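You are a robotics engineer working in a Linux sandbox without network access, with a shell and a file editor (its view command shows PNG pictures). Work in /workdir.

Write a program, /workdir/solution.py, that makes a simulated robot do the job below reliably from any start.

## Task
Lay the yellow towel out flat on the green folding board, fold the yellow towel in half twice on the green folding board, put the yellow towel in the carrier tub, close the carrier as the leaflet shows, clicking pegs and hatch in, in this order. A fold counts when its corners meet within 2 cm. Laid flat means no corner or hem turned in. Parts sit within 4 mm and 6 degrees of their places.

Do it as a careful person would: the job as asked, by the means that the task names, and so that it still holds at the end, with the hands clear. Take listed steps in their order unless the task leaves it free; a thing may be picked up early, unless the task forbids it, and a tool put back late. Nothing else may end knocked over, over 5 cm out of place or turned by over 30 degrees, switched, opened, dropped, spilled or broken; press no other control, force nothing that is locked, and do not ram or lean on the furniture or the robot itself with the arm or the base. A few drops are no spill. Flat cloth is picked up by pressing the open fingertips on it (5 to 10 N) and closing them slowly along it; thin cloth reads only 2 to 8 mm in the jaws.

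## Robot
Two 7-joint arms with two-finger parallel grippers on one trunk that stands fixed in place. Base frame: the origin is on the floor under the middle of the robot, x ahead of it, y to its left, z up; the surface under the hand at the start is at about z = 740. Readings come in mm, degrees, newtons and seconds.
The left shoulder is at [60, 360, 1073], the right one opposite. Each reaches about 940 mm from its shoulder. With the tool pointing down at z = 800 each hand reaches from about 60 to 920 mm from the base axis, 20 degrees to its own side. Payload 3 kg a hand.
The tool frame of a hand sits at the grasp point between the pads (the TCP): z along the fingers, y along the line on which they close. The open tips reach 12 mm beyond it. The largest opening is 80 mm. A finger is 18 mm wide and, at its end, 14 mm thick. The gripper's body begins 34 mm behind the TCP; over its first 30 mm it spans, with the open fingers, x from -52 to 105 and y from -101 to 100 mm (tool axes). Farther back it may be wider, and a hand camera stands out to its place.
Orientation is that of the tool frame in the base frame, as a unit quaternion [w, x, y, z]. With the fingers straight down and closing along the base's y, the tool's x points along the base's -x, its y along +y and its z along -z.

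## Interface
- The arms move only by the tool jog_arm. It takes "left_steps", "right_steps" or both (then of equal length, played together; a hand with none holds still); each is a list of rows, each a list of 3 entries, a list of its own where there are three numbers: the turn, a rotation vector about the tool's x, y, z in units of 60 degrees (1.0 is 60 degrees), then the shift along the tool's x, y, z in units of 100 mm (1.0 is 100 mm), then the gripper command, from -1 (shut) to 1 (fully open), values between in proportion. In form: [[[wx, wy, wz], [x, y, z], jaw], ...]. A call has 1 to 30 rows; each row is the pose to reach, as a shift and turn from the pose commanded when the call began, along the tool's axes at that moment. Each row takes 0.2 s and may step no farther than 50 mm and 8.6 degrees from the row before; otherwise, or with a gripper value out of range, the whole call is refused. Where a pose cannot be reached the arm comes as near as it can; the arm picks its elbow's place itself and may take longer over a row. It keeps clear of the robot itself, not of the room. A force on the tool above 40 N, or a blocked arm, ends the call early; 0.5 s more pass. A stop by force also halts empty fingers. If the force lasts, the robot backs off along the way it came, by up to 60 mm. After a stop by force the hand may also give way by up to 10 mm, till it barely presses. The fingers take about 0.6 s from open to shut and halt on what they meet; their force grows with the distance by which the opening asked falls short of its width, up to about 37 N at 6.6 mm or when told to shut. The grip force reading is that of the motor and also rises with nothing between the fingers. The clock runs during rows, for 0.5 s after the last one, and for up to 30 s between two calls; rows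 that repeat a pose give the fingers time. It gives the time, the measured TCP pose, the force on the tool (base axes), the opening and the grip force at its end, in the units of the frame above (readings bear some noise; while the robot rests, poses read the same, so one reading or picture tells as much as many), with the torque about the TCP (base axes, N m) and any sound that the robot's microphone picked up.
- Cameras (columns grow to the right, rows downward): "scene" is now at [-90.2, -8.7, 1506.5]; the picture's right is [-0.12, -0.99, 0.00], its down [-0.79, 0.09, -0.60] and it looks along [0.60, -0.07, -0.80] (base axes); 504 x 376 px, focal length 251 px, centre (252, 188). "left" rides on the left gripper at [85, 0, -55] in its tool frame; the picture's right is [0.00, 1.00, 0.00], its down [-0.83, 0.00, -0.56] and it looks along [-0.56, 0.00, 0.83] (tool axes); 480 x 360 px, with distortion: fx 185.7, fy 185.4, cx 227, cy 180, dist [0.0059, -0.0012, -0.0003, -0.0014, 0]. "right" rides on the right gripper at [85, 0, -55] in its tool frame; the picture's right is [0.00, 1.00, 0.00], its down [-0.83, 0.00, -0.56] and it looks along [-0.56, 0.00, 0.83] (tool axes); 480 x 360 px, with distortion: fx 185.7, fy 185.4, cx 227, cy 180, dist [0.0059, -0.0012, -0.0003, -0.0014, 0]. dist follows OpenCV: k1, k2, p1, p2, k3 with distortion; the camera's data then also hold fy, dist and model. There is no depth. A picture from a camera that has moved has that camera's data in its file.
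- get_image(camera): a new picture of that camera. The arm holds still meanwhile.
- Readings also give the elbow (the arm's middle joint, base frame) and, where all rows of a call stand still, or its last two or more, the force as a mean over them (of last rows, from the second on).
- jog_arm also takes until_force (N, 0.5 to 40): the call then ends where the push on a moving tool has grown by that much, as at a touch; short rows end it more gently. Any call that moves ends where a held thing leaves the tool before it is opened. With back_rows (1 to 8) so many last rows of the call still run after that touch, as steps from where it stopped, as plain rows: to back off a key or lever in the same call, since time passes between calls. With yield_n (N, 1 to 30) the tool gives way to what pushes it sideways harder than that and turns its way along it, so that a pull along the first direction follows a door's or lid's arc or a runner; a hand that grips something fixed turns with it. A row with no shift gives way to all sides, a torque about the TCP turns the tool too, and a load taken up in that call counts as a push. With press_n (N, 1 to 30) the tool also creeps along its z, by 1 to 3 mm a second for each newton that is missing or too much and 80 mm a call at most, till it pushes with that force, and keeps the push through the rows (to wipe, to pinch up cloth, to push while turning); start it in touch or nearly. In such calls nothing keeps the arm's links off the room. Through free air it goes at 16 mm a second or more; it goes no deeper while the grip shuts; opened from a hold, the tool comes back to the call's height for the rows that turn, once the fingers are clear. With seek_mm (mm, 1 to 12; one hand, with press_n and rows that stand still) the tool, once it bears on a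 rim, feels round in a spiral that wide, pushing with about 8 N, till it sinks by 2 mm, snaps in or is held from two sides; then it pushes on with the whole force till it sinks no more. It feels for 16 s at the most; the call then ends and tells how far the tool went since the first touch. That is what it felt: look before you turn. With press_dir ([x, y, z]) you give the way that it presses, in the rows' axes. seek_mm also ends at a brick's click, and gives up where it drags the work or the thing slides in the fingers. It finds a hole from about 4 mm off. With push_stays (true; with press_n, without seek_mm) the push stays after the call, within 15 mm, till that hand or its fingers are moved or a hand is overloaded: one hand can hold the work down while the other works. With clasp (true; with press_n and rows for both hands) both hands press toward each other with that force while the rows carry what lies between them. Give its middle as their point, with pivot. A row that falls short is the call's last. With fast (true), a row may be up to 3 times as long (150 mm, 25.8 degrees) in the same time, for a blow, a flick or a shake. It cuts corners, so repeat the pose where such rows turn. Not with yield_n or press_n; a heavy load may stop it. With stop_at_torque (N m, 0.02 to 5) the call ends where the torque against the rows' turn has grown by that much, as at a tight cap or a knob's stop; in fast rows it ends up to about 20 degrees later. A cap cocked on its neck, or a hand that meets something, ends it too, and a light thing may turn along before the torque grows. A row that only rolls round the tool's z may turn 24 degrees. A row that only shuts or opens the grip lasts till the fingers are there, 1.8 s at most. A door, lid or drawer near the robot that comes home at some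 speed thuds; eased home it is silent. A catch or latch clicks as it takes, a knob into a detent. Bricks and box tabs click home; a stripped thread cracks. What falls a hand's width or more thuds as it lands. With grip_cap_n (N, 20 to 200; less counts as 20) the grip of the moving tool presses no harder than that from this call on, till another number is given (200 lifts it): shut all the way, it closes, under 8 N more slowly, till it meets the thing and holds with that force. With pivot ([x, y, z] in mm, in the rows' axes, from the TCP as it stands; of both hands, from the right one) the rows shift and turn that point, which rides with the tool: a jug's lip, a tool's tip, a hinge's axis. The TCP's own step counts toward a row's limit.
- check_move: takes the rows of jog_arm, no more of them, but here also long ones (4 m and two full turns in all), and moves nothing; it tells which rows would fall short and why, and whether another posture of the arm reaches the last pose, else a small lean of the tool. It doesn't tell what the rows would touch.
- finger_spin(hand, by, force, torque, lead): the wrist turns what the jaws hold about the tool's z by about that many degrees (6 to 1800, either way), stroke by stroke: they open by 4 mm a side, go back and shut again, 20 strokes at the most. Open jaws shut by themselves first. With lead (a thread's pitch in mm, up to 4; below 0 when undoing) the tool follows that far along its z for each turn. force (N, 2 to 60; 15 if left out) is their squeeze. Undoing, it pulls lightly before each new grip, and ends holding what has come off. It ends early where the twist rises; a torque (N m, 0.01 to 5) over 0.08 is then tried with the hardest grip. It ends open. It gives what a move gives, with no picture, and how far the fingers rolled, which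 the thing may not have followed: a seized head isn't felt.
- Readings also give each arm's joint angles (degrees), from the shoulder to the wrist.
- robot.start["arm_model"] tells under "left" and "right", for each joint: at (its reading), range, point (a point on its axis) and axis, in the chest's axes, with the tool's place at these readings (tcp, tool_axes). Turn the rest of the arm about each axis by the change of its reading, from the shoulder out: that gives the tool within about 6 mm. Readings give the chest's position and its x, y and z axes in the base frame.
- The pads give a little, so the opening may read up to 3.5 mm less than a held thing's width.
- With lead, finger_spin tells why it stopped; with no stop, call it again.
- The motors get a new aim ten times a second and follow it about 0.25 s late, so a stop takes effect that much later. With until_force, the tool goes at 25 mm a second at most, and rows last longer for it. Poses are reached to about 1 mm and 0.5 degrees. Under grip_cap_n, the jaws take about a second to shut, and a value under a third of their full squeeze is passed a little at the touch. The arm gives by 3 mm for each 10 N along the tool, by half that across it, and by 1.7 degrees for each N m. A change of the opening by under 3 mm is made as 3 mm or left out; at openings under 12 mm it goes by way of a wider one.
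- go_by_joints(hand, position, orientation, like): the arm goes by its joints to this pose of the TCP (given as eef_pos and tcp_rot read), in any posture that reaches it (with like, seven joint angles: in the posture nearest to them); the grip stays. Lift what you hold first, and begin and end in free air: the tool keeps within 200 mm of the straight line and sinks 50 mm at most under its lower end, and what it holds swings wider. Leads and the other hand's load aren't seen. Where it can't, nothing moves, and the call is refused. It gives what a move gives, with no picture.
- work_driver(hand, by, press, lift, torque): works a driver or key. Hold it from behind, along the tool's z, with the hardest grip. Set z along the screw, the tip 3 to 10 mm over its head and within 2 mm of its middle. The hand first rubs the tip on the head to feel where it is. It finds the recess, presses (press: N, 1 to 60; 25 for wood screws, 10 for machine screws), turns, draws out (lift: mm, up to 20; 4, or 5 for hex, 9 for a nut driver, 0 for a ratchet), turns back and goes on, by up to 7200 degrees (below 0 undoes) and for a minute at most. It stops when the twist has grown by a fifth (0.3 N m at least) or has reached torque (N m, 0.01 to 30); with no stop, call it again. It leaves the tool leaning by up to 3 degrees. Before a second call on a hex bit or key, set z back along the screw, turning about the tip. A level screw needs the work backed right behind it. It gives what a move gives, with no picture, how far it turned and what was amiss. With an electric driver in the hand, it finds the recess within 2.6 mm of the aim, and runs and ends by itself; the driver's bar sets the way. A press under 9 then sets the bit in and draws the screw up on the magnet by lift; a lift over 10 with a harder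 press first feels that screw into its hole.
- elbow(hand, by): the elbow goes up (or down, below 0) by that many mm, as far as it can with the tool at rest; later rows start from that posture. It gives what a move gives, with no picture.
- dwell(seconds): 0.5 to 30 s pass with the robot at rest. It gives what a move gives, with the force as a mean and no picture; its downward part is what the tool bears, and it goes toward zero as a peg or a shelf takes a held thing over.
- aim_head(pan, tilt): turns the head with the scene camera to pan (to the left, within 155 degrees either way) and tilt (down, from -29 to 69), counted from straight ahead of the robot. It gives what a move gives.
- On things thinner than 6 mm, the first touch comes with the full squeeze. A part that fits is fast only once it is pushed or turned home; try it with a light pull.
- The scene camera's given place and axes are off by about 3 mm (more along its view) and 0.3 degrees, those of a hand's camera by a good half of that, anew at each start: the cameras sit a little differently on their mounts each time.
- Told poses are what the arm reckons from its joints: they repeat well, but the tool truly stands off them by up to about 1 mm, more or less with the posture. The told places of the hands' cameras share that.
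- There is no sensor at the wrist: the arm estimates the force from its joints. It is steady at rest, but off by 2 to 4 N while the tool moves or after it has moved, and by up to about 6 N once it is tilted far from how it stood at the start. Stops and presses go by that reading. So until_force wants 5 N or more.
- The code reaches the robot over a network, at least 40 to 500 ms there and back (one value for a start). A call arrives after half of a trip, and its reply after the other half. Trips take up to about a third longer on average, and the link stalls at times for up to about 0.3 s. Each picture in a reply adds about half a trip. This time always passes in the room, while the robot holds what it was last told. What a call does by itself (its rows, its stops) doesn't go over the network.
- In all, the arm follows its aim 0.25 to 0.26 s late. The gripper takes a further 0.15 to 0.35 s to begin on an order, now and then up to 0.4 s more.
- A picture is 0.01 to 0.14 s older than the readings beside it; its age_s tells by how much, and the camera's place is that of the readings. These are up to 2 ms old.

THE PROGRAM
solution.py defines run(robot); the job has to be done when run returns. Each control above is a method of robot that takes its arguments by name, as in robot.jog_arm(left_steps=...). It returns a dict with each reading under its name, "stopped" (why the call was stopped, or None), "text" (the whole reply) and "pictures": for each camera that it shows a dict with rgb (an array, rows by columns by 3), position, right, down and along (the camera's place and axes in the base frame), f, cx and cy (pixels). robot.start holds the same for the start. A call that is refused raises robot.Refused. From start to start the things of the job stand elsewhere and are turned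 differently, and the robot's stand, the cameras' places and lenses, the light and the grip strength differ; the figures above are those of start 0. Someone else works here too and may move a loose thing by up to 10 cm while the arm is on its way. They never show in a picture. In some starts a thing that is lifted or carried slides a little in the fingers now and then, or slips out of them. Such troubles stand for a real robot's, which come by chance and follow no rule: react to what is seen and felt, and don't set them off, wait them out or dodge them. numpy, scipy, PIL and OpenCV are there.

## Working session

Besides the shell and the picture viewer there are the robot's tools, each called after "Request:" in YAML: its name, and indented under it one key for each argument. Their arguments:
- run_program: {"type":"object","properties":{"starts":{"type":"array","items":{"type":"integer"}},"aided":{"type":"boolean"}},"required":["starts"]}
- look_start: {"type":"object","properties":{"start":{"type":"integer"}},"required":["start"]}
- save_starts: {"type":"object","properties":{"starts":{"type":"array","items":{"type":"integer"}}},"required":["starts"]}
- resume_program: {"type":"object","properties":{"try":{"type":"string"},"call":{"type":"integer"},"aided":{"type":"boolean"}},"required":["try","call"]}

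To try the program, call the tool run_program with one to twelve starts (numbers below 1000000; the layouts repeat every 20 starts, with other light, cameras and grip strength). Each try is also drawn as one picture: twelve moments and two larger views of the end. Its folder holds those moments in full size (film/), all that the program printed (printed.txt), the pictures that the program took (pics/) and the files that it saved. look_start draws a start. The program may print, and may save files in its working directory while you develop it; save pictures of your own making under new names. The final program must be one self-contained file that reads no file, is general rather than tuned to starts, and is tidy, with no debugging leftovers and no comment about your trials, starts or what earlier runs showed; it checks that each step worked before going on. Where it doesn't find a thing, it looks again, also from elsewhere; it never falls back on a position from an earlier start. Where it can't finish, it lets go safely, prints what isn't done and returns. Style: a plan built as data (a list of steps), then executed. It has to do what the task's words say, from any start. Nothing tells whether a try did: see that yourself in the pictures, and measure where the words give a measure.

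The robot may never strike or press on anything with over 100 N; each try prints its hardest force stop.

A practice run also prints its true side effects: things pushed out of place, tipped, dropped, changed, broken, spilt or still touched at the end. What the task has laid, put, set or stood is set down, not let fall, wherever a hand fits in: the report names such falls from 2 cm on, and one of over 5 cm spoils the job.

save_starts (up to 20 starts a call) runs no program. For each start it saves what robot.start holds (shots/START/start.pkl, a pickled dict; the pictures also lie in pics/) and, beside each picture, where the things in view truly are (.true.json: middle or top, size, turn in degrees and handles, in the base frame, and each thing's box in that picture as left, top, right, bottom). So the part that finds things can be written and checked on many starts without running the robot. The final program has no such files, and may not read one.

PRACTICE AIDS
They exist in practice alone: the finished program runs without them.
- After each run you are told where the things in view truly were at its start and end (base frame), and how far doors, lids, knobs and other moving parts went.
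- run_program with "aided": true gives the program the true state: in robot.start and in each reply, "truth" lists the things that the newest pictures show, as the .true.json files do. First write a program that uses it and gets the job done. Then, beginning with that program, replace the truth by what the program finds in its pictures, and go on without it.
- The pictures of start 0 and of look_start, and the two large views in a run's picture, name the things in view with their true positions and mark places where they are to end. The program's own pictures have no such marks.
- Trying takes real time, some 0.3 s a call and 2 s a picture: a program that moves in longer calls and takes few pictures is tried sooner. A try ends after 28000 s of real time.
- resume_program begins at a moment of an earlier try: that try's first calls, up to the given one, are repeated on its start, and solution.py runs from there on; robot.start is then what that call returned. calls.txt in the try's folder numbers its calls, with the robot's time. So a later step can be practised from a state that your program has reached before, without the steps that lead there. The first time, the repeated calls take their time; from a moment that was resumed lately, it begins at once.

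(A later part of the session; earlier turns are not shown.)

Request:
run_program:
  starts: [306,287,288,289,290,291,292,293,294,295,296,297]

```text
start 306: the program ran to its end; ended at 913 s after 380 calls; force stops 0; side effects: none; picture: runs/071_start306/film.png
truly, at the start (base frame, mm): yellow towel middle [537.0, -95.0, 764.0], its own corners [[665.0, -235.0, 759.0], [666.0, 70.0, 759.0], [498.0, -61.0, 764.0], [408.0, -223.0, 759.0]], 76% lying open; green folding board top [538.0, -102.0, 756.0], turned 90.0 degrees; carrier tub top [548.0, 228.0, 744.0], turned -90.0 degrees; carrier cover middle [553.0, -537.0, 795.0], turned -176.0 degrees; drinking bottle middle [743.0, 16.0, 757.0], turned 135.0 degrees; cover peg middle [774.0, 193.0, 750.0], turned 43.0 degrees; cover peg middle [741.0, -111.0, 750.0], turned -50.0 degrees; feeding hatch middle [751.0, -356.0, 776.0], turned 93.0 degrees; carrier tub middle [548.0, 228.0, 771.0], turned -90.0 degrees; green folding board middle [538.0, -102.0, 748.0], turned -90.0 degrees; bottle block middle [750.0, -323.0, 757.0], turned -87.0 degrees; peg block middle [735.0, 113.0, 751.0], turned -90.0 degrees
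truly, at the end (base frame, mm): yellow towel middle [543.0, 214.0, 764.0], its own corners [[618.0, 284.0, 765.0], [611.0, 280.0, 747.0], [625.0, 274.0, 752.0], [619.0, 284.0, 757.0]], 21% lying open; green folding board top [538.0, -102.0, 756.0], turned 90.0 degrees; carrier cover middle [548.0, 230.0, 848.0], turned -90.0 degrees; drinking bottle middle [633.0, 229.0, 882.0], turned -30.0 degrees; cover peg middle [402.0, 230.0, 802.0], turned 167.0 degrees; feeding hatch middle [468.0, 230.0, 873.0], turned 144.0 degrees
truly, parts that move: door lever turns from 0 (shut) to 40 (open) degrees: -0 at the start, -0 to -0 on the way, -0 at the end
Could not click the far peg in: the peg far has moved.
The job is done.

start 287: the program ran to its end; ended at 957 s after 399 calls; force stops 0; side effects: none; picture: runs/071_start287/film.png
truly, at the start (base frame, mm): yellow towel middle [544.0, 105.0, 764.0], its own corners [[680.0, -28.0, 759.0], [665.0, 276.0, 759.0], [504.0, 137.0, 764.0], [422.0, -29.0, 759.0]], 77% lying open; green folding board top [526.0, 98.0, 756.0], turned 89.0 degrees; carrier tub top [548.0, 428.0, 744.0], turned -90.0 degrees; carrier cover middle [616.0, -346.0, 795.0], turned -83.0 degrees; drinking bottle middle [783.0, 76.0, 757.0], turned -34.0 degrees; cover peg middle [781.0, 199.0, 750.0], turned -135.0 degrees; cover peg middle [772.0, 419.0, 750.0], turned 138.0 degrees; feeding hatch middle [764.0, -99.0, 776.0], turned 103.0 degrees; carrier tub middle [548.0, 428.0, 771.0], turned -90.0 degrees; bottle block middle [757.0, -67.0, 757.0], turned -77.0 degrees; green folding board middle [526.0, 98.0, 748.0], turned -91.0 degrees; peg block middle [735.0, 313.0, 751.0], turned -90.0 degrees
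truly, at the end (base frame, mm): yellow towel middle [553.0, 416.0, 765.0], its own corners [[615.0, 494.0, 762.0], [616.0, 487.0, 747.0], [624.0, 488.0, 751.0], [627.0, 491.0, 756.0]], 22% lying open; green folding board top [526.0, 98.0, 756.0], turned 89.0 degrees; carrier cover middle [550.0, 429.0, 848.0], turned -90.0 degrees; drinking bottle middle [636.0, 428.0, 882.0], turned 97.0 degrees; cover peg middle [403.0, 428.0, 802.0], turned -125.0 degrees; feeding hatch middle [470.0, 429.0, 873.0], turned 68.0 degrees
truly, parts that move: door lever turns from 0 (shut) to 40 (open) degrees: -0 at the start, -0 to -0 on the way, -0 at the end
The job is done.

start 288: the program ran to its end; ended at 799 s after 359 calls; force stops 0; side effects: none; picture: runs/071_start288/film.png
truly, at the start (base frame, mm): yellow towel middle [435.0, 110.0, 764.0], its own corners [[575.0, -18.0, 759.0], [550.0, 286.0, 759.0], [394.0, 141.0, 764.0], [317.0, -28.0, 759.0]], 77% lying open; green folding board top [438.0, 98.0, 756.0], turned 90.0 degrees; carrier tub top [448.0, 428.0, 744.0], turned -90.0 degrees; carrier cover middle [437.0, -243.0, 795.0], turned -91.0 degrees; drinking bottle middle [635.0, -87.0, 790.0], turned -90.0 degrees; cover peg middle [702.0, 370.0, 750.0], turned -170.0 degrees; cover peg middle [649.0, 187.0, 750.0], turned -170.0 degrees; feeding hatch middle [635.0, -158.0, 776.0], turned 90.0 degrees; carrier tub middle [448.0, 428.0, 771.0], turned -90.0 degrees; bottle block middle [635.0, -125.0, 757.0], turned -90.0 degrees; peg block middle [635.0, 313.0, 751.0], turned -90.0 degrees; leaflet middle [802.0, 29.0, 873.0], turned -95.0 degrees; green folding board middle [438.0, 98.0, 748.0], turned -90.0 degrees
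truly, at the end (base frame, mm): yellow towel middle [443.0, 418.0, 759.0], its own corners [[509.0, 496.0, 767.0], [511.0, 487.0, 747.0], [522.0, 491.0, 750.0], [526.0, 492.0, 756.0]], 25% lying open; green folding board top [438.0, 98.0, 756.0], turned 90.0 degrees; carrier cover middle [446.0, 428.0, 848.0], turned -89.0 degrees; drinking bottle middle [530.0, 429.0, 882.0], turned -45.0 degrees; feeding hatch middle [366.0, 427.0, 873.0], turned 127.0 degrees
The job is done.

start 289: the program ran to its end; ended at 863 s after 369 calls; force stops 0; side effects: none; picture: runs/071_start289/film.png
truly, at the start (base frame, mm): yellow towel middle [433.0, -56.0, 764.0], its own corners [[570.0, -188.0, 759.0], [553.0, 116.0, 759.0], [393.0, -24.0, 764.0], [312.0, -191.0, 759.0]], 77% lying open; green folding board top [434.0, -47.0, 756.0], turned 89.0 degrees; carrier tub top [448.0, 278.0, 744.0], turned -90.0 degrees; carrier cover middle [445.0, -463.0, 795.0], turned -88.0 degrees; drinking bottle middle [634.0, -127.0, 757.0], turned 137.0 degrees; cover peg middle [639.0, -18.0, 750.0], turned 143.0 degrees; cover peg middle [668.0, 57.0, 750.0], turned -6.0 degrees; feeding hatch middle [638.0, -294.0, 776.0], turned 92.0 degrees; bottle block middle [636.0, -261.0, 757.0], turned -88.0 degrees; peg block middle [635.0, 163.0, 751.0], turned -90.0 degrees; carrier tub middle [448.0, 278.0, 771.0], turned -90.0 degrees; leaflet middle [819.0, -80.0, 873.0], turned -90.0 degrees; green folding board middle [434.0, -47.0, 748.0], turned -91.0 degrees
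truly, at the end (base frame, mm): yellow towel middle [446.0, 273.0, 764.0], its own corners [[517.0, 346.0, 771.0], [506.0, 324.0, 747.0], [520.0, 351.0, 752.0], [519.0, 343.0, 759.0]], 22% lying open; green folding board top [434.0, -47.0, 756.0], turned 89.0 degrees; carrier cover middle [447.0, 279.0, 848.0], turned -90.0 degrees; drinking bottle middle [532.0, 278.0, 882.0], turned -73.0 degrees; cover peg middle [302.0, 278.0, 802.0], turned 169.0 degrees; cover peg middle [594.0, 278.0, 802.0], turned -12.0 degrees; feeding hatch middle [367.0, 279.0, 873.0], turned 146.0 degrees
truly, parts that move: door lever turns from 0 (shut) to 40 (open) degrees: -0 at the start, -0 to -0 on the way, -0 at the end
The job is done.

start 290: the program ran to its end; ended at 727 s after 341 calls; force stops 1, the hardest at 40 N; side effects: none; picture: runs/071_start290/film.png
truly, at the start (base frame, mm): yellow towel middle [485.0, -55.0, 764.0], its own corners [[613.0, -196.0, 759.0], [615.0, 109.0, 759.0], [446.0, -21.0, 764.0], [355.0, -182.0, 759.0]], 76% lying open; green folding board top [481.0, -53.0, 756.0], turned 91.0 degrees; carrier tub top [498.0, 278.0, 744.0], turned -90.0 degrees; carrier cover middle [503.0, -449.0, 795.0], turned -174.0 degrees; drinking bottle middle [690.0, -158.0, 757.0], turned 116.0 degrees; cover peg middle [694.0, -33.0, 750.0], turned -150.0 degrees; cover peg middle [767.0, 146.0, 750.0], turned 22.0 degrees; feeding hatch middle [700.0, -315.0, 776.0], turned 87.0 degrees; peg block middle [685.0, 163.0, 751.0], turned -90.0 degrees; carrier tub middle [498.0, 278.0, 771.0], turned -90.0 degrees; bottle block middle [702.0, -282.0, 757.0], turned -93.0 degrees; green folding board middle [481.0, -53.0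, 748.0], turned -89.0 degrees; leaflet middle [866.0, -140.0, 873.0], turned -94.0 degrees
truly, at the end (base frame, mm): yellow towel middle [494.0, 270.0, 759.0], its own corners [[566.0, 336.0, 765.0], [560.0, 343.0, 747.0], [571.0, 345.0, 751.0], [576.0, 341.0, 757.0]], 25% lying open; green folding board top [482.0, -53.0, 756.0], turned 91.0 degrees; carrier tub top [498.0, 279.0, 744.0], turned -90.0 degrees; carrier cover middle [499.0, 280.0, 848.0], turned -90.0 degrees; drinking bottle middle [584.0, 280.0, 882.0], turned -151.0 degrees; cover peg middle [352.0, 279.0, 802.0], turned -170.0 degrees; feeding hatch middle [419.0, 280.0, 873.0], turned 150.0 degrees
truly, parts that move: door lever turns from 0 (shut) to 40 (open) degrees: -0 at the start, -0 to -0 on the way, -0 at the end
The job is done.

start 291: the program ran to its end; ended at 880 s after 413 calls; force stops 1, the hardest at 40 N; side effects: none; picture: runs/071_start291/film.png
truly, at the start (base frame, mm): yellow towel middle [488.0, -14.0, 764.0], its own corners [[620.0, -151.0, 759.0], [613.0, 154.0, 759.0], [448.0, 19.0, 764.0], [362.0, -145.0, 759.0]], 78% lying open; green folding board top [488.0, -2.0, 756.0], turned 90.0 degrees; carrier tub top [498.0, 328.0, 744.0], turned -90.0 degrees; carrier cover middle [498.0, -337.0, 795.0], turned -90.0 degrees; drinking bottle middle [781.0, -300.0, 757.0], turned 166.0 degrees; cover peg middle [702.0, 114.0, 750.0], turned 134.0 degrees; cover peg middle [690.0, 29.0, 750.0], turned -80.0 degrees; feeding hatch middle [685.0, -250.0, 776.0], turned 90.0 degrees; carrier tub middle [498.0, 328.0, 771.0], turned -90.0 degrees; peg block middle [685.0, 213.0, 751.0], turned -90.0 degrees; green folding board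 middle [488.0, -2.0, 748.0], turned -90.0 degrees; bottle block middle [685.0, -217.0, 757.0], turned -90.0 degrees; leaflet middle [847.0, 24.0, 873.0], turned -90.0 degrees
truly, at the end (base frame, mm): yellow towel middle [500.0, 312.0, 762.0], its own corners [[562.0, 389.0, 769.0], [563.0, 386.0, 747.0], [568.0, 387.0, 752.0], [574.0, 387.0, 757.0]], 23% lying open; green folding board top [488.0, -2.0, 756.0], turned 90.0 degrees; carrier cover middle [498.0, 329.0, 848.0], turned -90.0 degrees; drinking bottle middle [583.0, 328.0, 882.0], turned -135.0 degrees; cover peg middle [352.0, 328.0, 802.0], turned 164.0 degrees; feeding hatch middle [418.0, 329.0, 873.0], turned 147.0 degrees
Could not set the cover on the tub: the right hand was stopped in row 3 (right hand): the held thing left the tool; the commanded pose is now the measured one.
The job is done.

start 292: the program ran to its end; ended at 1000 s after 440 calls; force stops 0; side effects: none; picture: runs/071_start292/film.png
truly, at the start (base frame, mm): yellow towel middle [594.0, 55.0, 764.0], its own corners [[730.0, -78.0, 759.0], [715.0, 227.0, 759.0], [554.0, 87.0, 764.0], [472.0, -79.0, 759.0]], 77% lying open; green folding board top [569.0, 47.0, 756.0], turned 90.0 degrees; carrier tub top [598.0, 378.0, 744.0], turned -90.0 degrees; carrier cover middle [594.0, -311.0, 795.0], turned -88.0 degrees; drinking bottle middle [766.0, 85.0, 757.0], turned -18.0 degrees; cover peg middle [833.0, 81.0, 750.0], turned 85.0 degrees; cover peg middle [849.0, 354.0, 750.0], turned 71.0 degrees; feeding hatch middle [807.0, -169.0, 776.0], turned 90.0 degrees; carrier tub middle [598.0, 378.0, 771.0], turned -90.0 degrees; bottle block middle [807.0, -136.0, 757.0], turned -90.0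 degrees; green folding board middle [569.0, 47.0, 748.0], turned -90.0 degrees; peg block middle [785.0, 263.0, 751.0], turned -90.0 degrees
truly, at the end (base frame, mm): yellow towel middle [597.0, 367.0, 763.0], its own corners [[672.0, 440.0, 764.0], [652.0, 440.0, 747.0], [672.0, 444.0, 750.0], [669.0, 443.0, 756.0]], 23% lying open; green folding board top [569.0, 47.0, 756.0], turned 90.0 degrees; carrier cover middle [599.0, 381.0, 848.0], turned -90.0 degrees; drinking bottle middle [684.0, 382.0, 882.0], turned -173.0 degrees; cover peg middle [452.0, 379.0, 802.0], turned 147.0 degrees; feeding hatch middle [519.0, 380.0, 873.0], turned 127.0 degrees
Could not click the near peg in: the left hand was stopped (left hand): the held thing left the tool; the commanded pose is now the measured one.
The job is done.

start 293: the program ran to its end; ended at 775 s after 342 calls; force stops 0; side effects: none; picture: runs/071_start293/film.png
truly, at the start (base frame, mm): yellow towel middle [437.0, -14.0, 764.0], its own corners [[574.0, -146.0, 759.0], [557.0, 158.0, 759.0], [397.0, 18.0, 764.0], [316.0, -149.0, 759.0]], 78% lying open; green folding board top [433.0, 7.0, 756.0], turned 89.0 degrees; carrier tub top [448.0, 328.0, 744.0], turned -90.0 degrees; carrier cover middle [435.0, -385.0, 795.0], turned 175.0 degrees; drinking bottle middle [640.0, -365.0, 757.0], turned -96.0 degrees; cover peg middle [665.0, 61.0, 750.0], turned -74.0 degrees; cover peg middle [638.0, -62.0, 750.0], turned -62.0 degrees; feeding hatch middle [647.0, -241.0, 776.0], turned 94.0 degrees; peg block middle [635.0, 213.0, 751.0], turned -90.0 degrees; bottle block middle [644.0, -208.0, 757.0], turned -86.0 degrees; carrier tub middle [448.0, 328.0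, 771.0], turned -90.0 degrees; green folding board middle [433.0, 7.0, 748.0], turned -91.0 degrees; leaflet middle [813.0, -38.0, 873.0], turned -86.0 degrees
truly, at the end (base frame, mm): yellow towel middle [444.0, 317.0, 760.0], its own corners [[510.0, 392.0, 766.0], [509.0, 388.0, 747.0], [513.0, 399.0, 750.0], [525.0, 393.0, 755.0]], 24% lying open; green folding board top [433.0, 7.0, 756.0], turned 89.0 degrees; carrier cover middle [446.0, 331.0, 848.0], turned -90.0 degrees; drinking bottle middle [532.0, 331.0, 882.0], turned -152.0 degrees; cover peg middle [300.0, 329.0, 802.0], turned -167.0 degrees; feeding hatch middle [366.0, 330.0, 873.0], turned 130.0 degrees
truly, parts that move: door lever turns from 0 (shut) to 40 (open) degrees: -0 at the start, -0 to -0 on the way, -0 at the end
The job is done.

start 294: the program ran to its end; ended at 881 s after 360 calls; force stops 0; side effects: none; picture: runs/071_start294/film.png
truly, at the start (base frame, mm): yellow towel middle [542.0, 79.0, 764.0], its own corners [[674.0, -58.0, 759.0], [667.0, 247.0, 759.0], [502.0, 112.0, 764.0], [416.0, -52.0, 759.0]], 77% lying open; green folding board top [538.0, 98.0, 756.0], turned 90.0 degrees; carrier tub top [548.0, 428.0, 744.0], turned -90.0 degrees; carrier cover middle [537.0, -267.0, 795.0], turned -94.0 degrees; drinking bottle middle [741.0, 155.0, 757.0], turned -9.0 degrees; cover peg middle [783.0, 55.0, 750.0], turned 1.0 degrees; cover peg middle [735.0, -28.0, 750.0], turned -106.0 degrees; feeding hatch middle [756.0, -188.0, 776.0], turned 86.0 degrees; carrier tub middle [548.0, 428.0, 771.0], turned -90.0 degrees; bottle block middle [759.0, -155.0, 757.0], turned -94.0 degrees; peg block middle [735.0, 313.0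, 751.0], turned -90.0 degrees; green folding board middle [538.0, 98.0, 748.0], turned -90.0 degrees; leaflet middle [921.0, 78.0, 873.0], turned -89.0 degrees
truly, at the end (base frame, mm): yellow towel middle [545.0, 419.0, 760.0], its own corners [[610.0, 499.0, 765.0], [611.0, 492.0, 747.0], [617.0, 494.0, 751.0], [623.0, 498.0, 756.0]], 24% lying open; green folding board top [538.0, 98.0, 756.0], turned 90.0 degrees; carrier cover middle [547.0, 431.0, 848.0], turned -90.0 degrees; drinking bottle middle [632.0, 431.0, 882.0], turned -162.0 degrees; cover peg middle [402.0, 429.0, 802.0], turned -165.0 degrees; feeding hatch middle [467.0, 430.0, 873.0], turned 140.0 degrees
The job is done.

start 295: the program ran to its end; ended at 750 s after 365 calls; force stops 0; side effects: none; picture: runs/071_start295/film.png
truly, at the start (base frame, mm): yellow towel middle [435.0, -76.0, 764.0], its own corners [[565.0, -215.0, 759.0], [562.0, 90.0, 759.0], [396.0, -42.0, 764.0], [307.0, -206.0, 759.0]], 76% lying open; green folding board top [438.0, -102.0, 756.0], turned 90.0 degrees; carrier tub top [448.0, 228.0, 744.0], turned -90.0 degrees; carrier cover middle [430.0, -466.0, 795.0], turned -90.0 degrees; drinking bottle middle [630.0, -101.0, 757.0], turned 175.0 degrees; cover peg middle [641.0, 229.0, 750.0], turned -73.0 degrees; cover peg middle [636.0, -13.0, 750.0], turned -28.0 degrees; feeding hatch middle [635.0, -350.0, 776.0], turned 90.0 degrees; peg block middle [635.0, 113.0, 751.0], turned -90.0 degrees; bottle block middle [635.0, -317.0, 757.0], turned -90.0 degrees; carrier tub middle [448.0, 228.0, 771.0], turned -90.0 degrees; leaflet middle [799.0, -203.0, 873.0], turned -85.0 degrees; green folding board middle [438.0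, -102.0, 748.0], turned -90.0 degrees
truly, at the end (base frame, mm): yellow towel middle [443.0, 217.0, 760.0], its own corners [[518.0, 284.0, 767.0], [511.0, 285.0, 747.0], [524.0, 284.0, 752.0], [519.0, 287.0, 757.0]], 24% lying open; green folding board top [438.0, -102.0, 756.0], turned 90.0 degrees; carrier cover middle [448.0, 229.0, 848.0], turned -91.0 degrees; drinking bottle middle [532.0, 228.0, 882.0], turned -43.0 degrees; cover peg middle [302.0, 229.0, 802.0], turned 105.0 degrees; feeding hatch middle [368.0, 229.0, 873.0], turned 144.0 degrees
truly, parts that move: door lever turns from 0 (shut) to 40 (open) degrees: -0 at the start, -0 to -0 on the way, -0 at the end
The job is done.

start 296: the program ran to its end; ended at 787 s after 391 calls; force stops 0; side effects: none; picture: runs/071_start296/film.png
truly, at the start (base frame, mm): yellow towel middle [499.0, -77.0, 764.0], its own corners [[635.0, -210.0, 759.0], [620.0, 95.0, 759.0], [459.0, -45.0, 764.0], [378.0, -211.0, 759.0]], 78% lying open; green folding board top [482.0, -107.0, 756.0], turned 89.0 degrees; carrier tub top [498.0, 228.0, 744.0], turned -90.0 degrees; carrier cover middle [493.0, -453.0, 795.0], turned -91.0 degrees; drinking bottle middle [734.0, -164.0, 757.0], turned -4.0 degrees; cover peg middle [710.0, -73.0, 750.0], turned 44.0 degrees; cover peg middle [692.0, 22.0, 750.0], turned -47.0 degrees; feeding hatch middle [685.0, -350.0, 776.0], turned 90.0 degrees; bottle block middle [685.0, -317.0, 757.0], turned -90.0 degrees; peg block middle [685.0, 113.0, 751.0], turned -90.0 degrees; carrier tub middle [498.0, 228.0, 771.0], turned -90.0 degrees; leaflet middle [849.0, -30.0, 873.0], turned -90.0 degrees; green folding board middle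 [482.0, -107.0, 748.0], turned -91.0 degrees
truly, at the end (base frame, mm): yellow towel middle [495.0, 217.0, 759.0], its own corners [[564.0, 287.0, 768.0], [566.0, 285.0, 747.0], [575.0, 286.0, 752.0], [569.0, 288.0, 758.0]], 24% lying open; green folding board top [483.0, -107.0, 756.0], turned 89.0 degrees; carrier cover middle [499.0, 229.0, 848.0], turned -90.0 degrees; drinking bottle middle [584.0, 229.0, 882.0], turned -157.0 degrees; cover peg middle [352.0, 229.0, 802.0], turned 171.0 degrees; feeding hatch middle [419.0, 230.0, 873.0], turned 154.0 degrees
truly, parts that move: door lever turns from 0 (shut) to 40 (open) degrees: -0 at the start, -0 to -0 on the way, -0 at the end
Could not set the cover on the tub: the cover is not in the jaws as it should be.
The job is done.

start 297: the program ran to its end; ended at 893 s after 360 calls; force stops 0; side effects: none; picture: runs/071_start297/film.png
truly, at the start (base frame, mm): yellow towel middle [432.0, -8.0, 764.0], its own corners [[563.0, -146.0, 759.0], [558.0, 159.0, 759.0], [392.0, 25.0, 764.0], [305.0, -138.0, 759.0]], 77% lying open; green folding board top [419.0, 1.0, 756.0], turned 91.0 degrees; carrier tub top [448.0, 328.0, 744.0], turned -90.0 degrees; carrier cover middle [430.0, -334.0, 795.0], turned -91.0 degrees; drinking bottle middle [728.0, -260.0, 757.0], turned 53.0 degrees; cover peg middle [619.0, -55.0, 750.0], turned 20.0 degrees; cover peg middle [628.0, 2.0, 750.0], turned -57.0 degrees; feeding hatch middle [635.0, -250.0, 776.0], turned 90.0 degrees; bottle block middle [635.0, -217.0, 757.0], turned -90.0 degrees; peg block middle [635.0, 213.0, 751.0], turned -90.0 degrees; carrier tub middle [448.0, 328.0, 771.0], turned -90.0 degrees;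 leaflet middle [818.0, 33.0, 873.0], turned -88.0 degrees; green folding board middle [419.0, 1.0, 748.0], turned -89.0 degrees
truly, at the end (base frame, mm): yellow towel middle [449.0, 316.0, 758.0], its own corners [[502.0, 403.0, 766.0], [509.0, 395.0, 747.0], [518.0, 393.0, 752.0], [519.0, 400.0, 757.0]], 25% lying open; green folding board top [419.0, 1.0, 756.0], turned 91.0 degrees; carrier cover middle [449.0, 331.0, 848.0], turned -90.0 degrees; drinking bottle middle [535.0, 331.0, 882.0], turned -162.0 degrees; feeding hatch middle [369.0, 332.0, 873.0], turned -78.0 degrees
truly, parts that move: door lever turns from 0 (shut) to 40 (open) degrees: -0 at the start, -0 to -0 on the way, -0 at the end
The job is done.
```

```bash
cd /workdir/dev; sed -n '/== put the towel/,/== see that/p' ../runs/069_start271/log.txt | cut -c1-190; cat d6.py | head -90; cat d13.py d14.py; grep -h "shape.along(0, 0\.[0-9]*)" ../dev_bak*/p6_towel.py ../runs/0[2-5]*/solution.py | grep -o "along(0, 0\.[0-9]*)" | sort | uniq -c
```

```text
== put the towel in the tub 179
#180 t386 go_ l [537.8,329.4,939.] F [0,-3,-2] op 80.0 g 0 J [8,18,-6,112,3,83,1]  
#181 picture left
#182 t388 go_ l [560.2,112.3,908.5] F [0,-2,0] op 80.0 g 0 J [29,22,-5,111,10,64,18]  
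#183 t389 jog l [559.5,113.3,893.] F [2,-2,0] op 80.0 g 0 J [29,24,-5,112,11,62,17]  
#184 picture left
SHAPE [[454,201],[427,31],[562,26],[583,192]] len [172,135,167,130] blunt [1.3,1.3,1.4,1.5] hid 0.0 area 23.3
   TRUE4 BL [451,198,759] TL [4,9,7] TR [7,8,13] BR [4,2,18] GAP 10.6
#185 t391 jog l [559.4,113.3,892.9] F [1,-2,0] op 64.0 g 0 J [29,24,-5,112,11,62,17]  
#186 t394 go_ l [466.,151.7,911.4] F [1,-2,0] op 64.0 g 0 J [25,-2,2,152,-11,20,-60]  
#187 t395 jog l [465.6,151.,826.8] F [1,-2,0] op 64.0 g 0 J [27,13,-3,151,-25,6,-48]  
#188 t397 jog l [466.9,150.7,780.2] F [1,-2,1] op 64.0 g 0 J [32,22,-9,148,-29,-1,-44]  
#189 t399 jog l [467.3,150.5,776.4] F [1,-1,5] op 63.7 g 0 J [32,23,-9,148,-29,-1,-44]  {'press_n': 7}
#190 t402 jog l [484.4,149.3,777.6] F [0,-4,4] op 20.7 g 4 J [53,29,-29,148,-27,-14,-41]  {'press_n': 7}
    | stopped in row 12 (left hand): the held thing left the tool; the commanded pose is now the measured one
#191 t404 jog l [485.7,148.4,777.3] F [2,-4,8] op 11.4 g 42 J [54,29,-30,148,-26,-15,-41]  {'press_n': 7}
STOW 94.3 [521.9,257.6,868.3] [521.3,347.6,777.] left 11.4
#192 picture left
SNAP shut
   TRUE4 BL [478,183,759] TL [-3,11,6] TR [0,15,24] BR [16,4,56] GAP 20.2
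#193 t409 jog l [538.4,141.4,957.7] F [-1,-1,-1] op 9.8 g 38 J [3,6,22,130,-3,45,-70]  
#194 t413 jog l [521.8,257.1,928.5] F [1,-1,0] op 9.5 g 36 J [-5,0,18,142,0,38,-167]  
#195 picture scene
SHIFT [0.,0.]
#196 t415 jog l [521.2,258.,868.5] F [0,0,0] op 9.5 g 37 J [-5,9,17,143,-5,28,-163]  
#197 t419 jog l [521.1,347.2,777.2] F [0,-3,1] op 9.3 g 36 J [-10,23,9,143,-13,15,-168]  
#198 picture left
SNAP laid
   TRUE4 BL [546,379,756] TL [16,-3,21] TR [25,-18,29] BR [13,-46,55] GAP 47.8
#199 t422 jog l [521.2,347.7,774.1] F [-1,-2,3] op 9.5 g 36 J [-10,23,9,143,-13,15,-168]  {'press_n': 5}
#200 t425 jog l [520.6,369.9,770.1] F [0,-3,3] op 55.0 g 0 J [-13,24,9,142,-14,14,-171]  {'press_n': 5}
#201 t426 jog l [520.7,369.9,769.5] F [0,-2,4] op 54.8 g 0 J [-13,24,9,142,-14,14,-171]  
#202 t427 jog l [520.4,370.,838.4] F [1,-2,0] op 54.7 g 0 J [-17,12,15,145,-8,24,-175]  
#203 picture left
SNAP free
   TRUE4 BL [546,383,747] TL [22,9,7] TR [26,9,12] BR [18,12,30] GAP 27.5
== see that the towel lies in the tub 203
def run(robot):
    robot = Spy(robot); job = Job(robot)
    left = job.execute(PLAN)
    if left and len(left) > 6:
        log('NOT DONE', left[0].words); left = job.execute(PLAN[-6:])
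    log('END', robot.n, robot.last['time'], [s.words for s in left])
    print(len(left), 'steps left')
def run(robot):
    robot = Spy(robot); job = Job(robot)
    left = job.execute(PLAN[:9])
    log('END', robot.n, robot.last['time'], [s.words for s in left])
    print(len(left), 'steps left')
def run(robot):
    robot = Spy(robot); r = robot.dwell(seconds=0.5); robot.start = dict(r, arm_model=MODEL)
    job = Job(robot)
    for h in HANDS: job.hands.grip[h] = min(80, max(0, round(job.hands.opening(h))))
    left = job.execute(PLAN)
    log('END', robot.n, robot.last['time'], [s.words for s in left])
    print(len(left), 'steps left')
     38 along(0, 0.28)
```

```bash
cd /workdir/dev; ls; cmp /workdir/solution.py /workdir/final_v2.py && echo same; grep -n "def stow" -A75 p*.py | cut -c1-170 | head -120
```

```text
base0.py
build.sh
d1.py
d10.py
d11.py
d12.py
d13.py
d14.py
d15.py
d2.py
d3.py
d4.py
d5.py
d6.py
d7.py
d8.py
d9.py
devtail.py
ds.py
dv.py
e1.py
e2.py
e3.py
e4.py
e5.py
e6.py
e7.py
e8.py
e9.py
ed.py
f2.sh
k.py
last.sh
lg.sh
m1.py
m2.py
m3.py
mont.py
old_p6.txt
old_p6_crease.txt
old_p6_straddle.txt
old_stow.txt
p0_head.py
p1_geometry.py
p2_camera.py
p3_arm.py
p4_robot.py
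p5_find.py
p6_towel.py
p7_parts.py
p8_plan.py
pv.py
rp.py
sec.sh
st.sh
st2.sh
strip.py
sv.py
t1.py
t10.py
t100.py
t101.py
t102.py
t103.py
t104.py
t105.py
t11.py
t12.py
t13.py
t14.py
t15.py
t16.py
t17.py
t18.py
t19.py
t2.py
t20.py
t21.py
t22.py
t23.py
t24.py
t25.py
t26.py
t27.py
t28.py
t29.py
t3.py
t30.py
t31.py
t32.py
t33.py
t34.py
t35.py
t36.py
t37.py
t38.py
t39.py
t4.py
t40.py
t41.py
t42.py
t43.py
t44.py
t45.py
t46.py
t47.py
t48.py
t5.py
t50.py
t51.py
t52.py
t53.py
t54.py
t55.py
t56.py
t57.py
t58.py
t59.py
t6.py
t60.py
t61.py
t62.py
t63.py
t64.py
t65.py
t66.py
t67.py
t68.py
t69.py
t7.py
t70.py
t71.py
t72.py
t73.py
t74.py
t75.py
t76.py
t77.py
t8.py
t80.py
t81.py
t82.py
t83.py
t84.py
t85.py
t86.py
t87.py
t88.py
t89.py
t9.py
t90.py
t91.py
t92.py
t93.py
t94.py
t95.py
t96.py
t97.py
t98.py
t99.py
tl.sh
v1.py
var.sh
vt.py
zv.py
same
p6_towel.py:455:    def stow(self):
p6_towel.py-456-        """Take all layers near their open corner, and draw the hanging towel out on the floor of the tub."""
p6_towel.py-457-        hands, tub = self.hands, self.eyes.look('tub')
p6_towel.py-458-        shape = self.look(4)
p6_towel.py-459-        inward, edge = shape.ahead, shape.along(0, 0.28)
p6_towel.py-460-        edge = edge + ((shape.rim - edge)[np.abs((shape.rim - edge) @ shape.left) < 12] @ inward).min() * inward
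p6_towel.py-461-        edge = shape.raised(edge, BOARD_TOP + 12)
p6_towel.py-462-        held = at_height(edge + (self.bite - 18) * inward, TABLE + 37)
p6_towel.py-463-        hang = ((shape.corners - held) @ inward).max() + 8
p6_towel.py-464-        lifted = held + 0.5 * hang * inward + (hang + 90) * Z
p6_towel.py-465-
p6_towel.py-466-        def sequels(rotation):
p6_towel.py-467-            for spin in (-90, 90):
p6_towel.py-468-                quarter = turn(Z, heading(tub[:, 0]) + spin - heading(inward))
p6_towel.py-469-                middle = tub[:3, 3] + quarter @ shape.left * (shape.left @ (held - shape.centre) - 10)
p6_towel.py-470-                end = at_height(middle - 21 * quarter @ inward, held[2])
p6_towel.py-471-                top = at_height(middle + 69 * quarter @ inward, TABLE + TIP + 22 + hang)
p6_towel.py-472-                turned = quarter @ rotation
p6_towel.py-473-                yield [frame(lifted, rotation), frame(top + 60 * Z, turned), frame(end + 50 * Z, turned)]
p6_towel.py-474-
p6_towel.py-475-        hand, rotation, course = self.take_edge(HANDS, edge, inward, 4, self.bite, 20, sequels)
p6_towel.py-476-        if hands.opening(hand) < ALL_LAYERS and self.bite < WIDE_BITE:
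p6_towel.py-477-            self.bite = WIDE_BITE
p6_towel.py-478-            raise Trouble('a layer is missing from the jaws')
p6_towel.py-479-        lifted, top, end = (shifted(pose, -lift * Z) for pose, lift in zip(course, (0, 60, 50)))
p6_towel.py-480-        log('STOW', hang, top[:3, 3], end[:3, 3], hand, hands.opening(hand)); self.snap(hand, 'shut')
p6_towel.py-481-        start = hands.pose(hand)[:3, 3]
p6_towel.py-482-        hands.move(hand, *(frame(start + (lifted[:3, 3] - start) * [along, along, up], rotation)
p6_towel.py-483-                           for along, up in ((0.05, 0.13), (0.43, 0.4), (0.8, 0.65), (1, 1))), step=12, within=15)
p6_towel.py-484-        self.check_hold([hand], 5)
p6_towel.py-485-        hands.move(hand, shifted(top, 60 * Z), step=20, hold=3, within=15)
p6_towel.py-486-        change = self.eyes.shift_of('tub')
p6_towel.py-487-        log('SHIFT', change[:2, 3])
p6_towel.py-488-        top, end = change @ top, change @ end
p6_towel.py-489-        hands.move(hand, shifted(top, 60 * Z), top, step=12, within=15)
p6_towel.py-490-        first, last = top[:3, 3], end[:3, 3]
p6_towel.py-491-        touched = first + 0.25 * at_height(last - first, 0) - 0.2 * hang * Z
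p6_towel.py-492-        points = [*np.linspace(first, touched, 6)[1:],
p6_towel.py-493-                  *lay(touched, at_height(last - touched, 0), (touched - last)[2], 14)]
p6_towel.py-494-        self.sweep({hand: (points, end[:3, :3])})
p6_towel.py-495-        self.snap(hand, 'laid')
p6_towel.py-496-        self.spread(hand, unit(at_height(last - first, 0)))
p6_towel.py-497-        self.snap(hand, 'free')
p6_towel.py-498-        self.place = self.things['tub'][:3, 3]
p6_towel.py-499-
p6_towel.py-500-    def spread(self, hand, out):
p6_towel.py-501-        """Open the jaws with the inner finger holding the stack down, so that the gathered edges fall outward."""
p6_towel.py-502-        hands = self.hands
p6_towel.py-503-        hands.jaws([hand], *[0] * 6, press_n=5)
p6_towel.py-504-        pose, shut = hands.pose(hand), hands.opening(hand)
p6_towel.py-505-        openings = [*np.linspace(shut + 4, 55, 10), 55, 55, 55]
p6_towel.py-506-        hands.follow({hand: [(shifted(pose, out * (opening - shut) / 2), opening) for opening in openings]}, press_n=5)
p6_towel.py-507-        self.let_go([hand], [55])
p6_towel.py-508-
p6_towel.py-509-    def snap(self, hand, tag):
p6_towel.py-510-        self.eyes.robot.get_image(camera=hand); log('SNAP', tag); self.eyes.robot.towel()
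p6_towel.py-511-
p6_towel.py-512-    def tuck_in(self):
p6_towel.py-513-        """See that nothing of the towel lies on the rim of the tub, and push in what does."""
p6_towel.py-514-        *half, rim = SHAPES['tub'][0][1]
p6_towel.py-515-        inside = np.array([half[0] - 8, half[1] - 8, rim])
p6_towel.py-516-        for _ in range(4):
p6_towel.py-517-            shape = self.look(4, 'tub')
p6_towel.py-518-            tub = self.things['tub']
p6_towel.py-519-            local = carry(np.linalg.inv(tub), shape.raised(shape.points[shape.yellow], TABLE + rim))
p6_towel.py-520-            over = (local - np.clip(local, -inside, inside)) * [1, 1, 0]
p6_towel.py-521-            depths = np.linalg.norm(over, axis=1)
p6_towel.py-522-            log('INTUB', np.abs(local[:, :2]).max(0))
p6_towel.py-523-            if (depths > 0).sum() < 60:
p6_towel.py-524-                return
p6_towel.py-525-            if (depths > 0).mean() > 0.5:
p6_towel.py-526-                break
p6_towel.py-527-            out, middle = tub[:3, :3] @ unit(over.mean(0)), carry(tub, local[depths > 0].mean(0)) + (TIP + 5) * Z
p6_towel.py-528-            start, end = middle + (depths.max() + 16) * out, middle - (depths.max() / 2 + 36) * out
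p6_towel.py-529-            hand, rotation = self.postures(HANDS, [start, end], np.cross(Z, out), 16)
p6_towel.py-530-            self.hands.through({hand: [frame(start, rotation), frame(end, rotation)]}, step=8, until_force=8)
```

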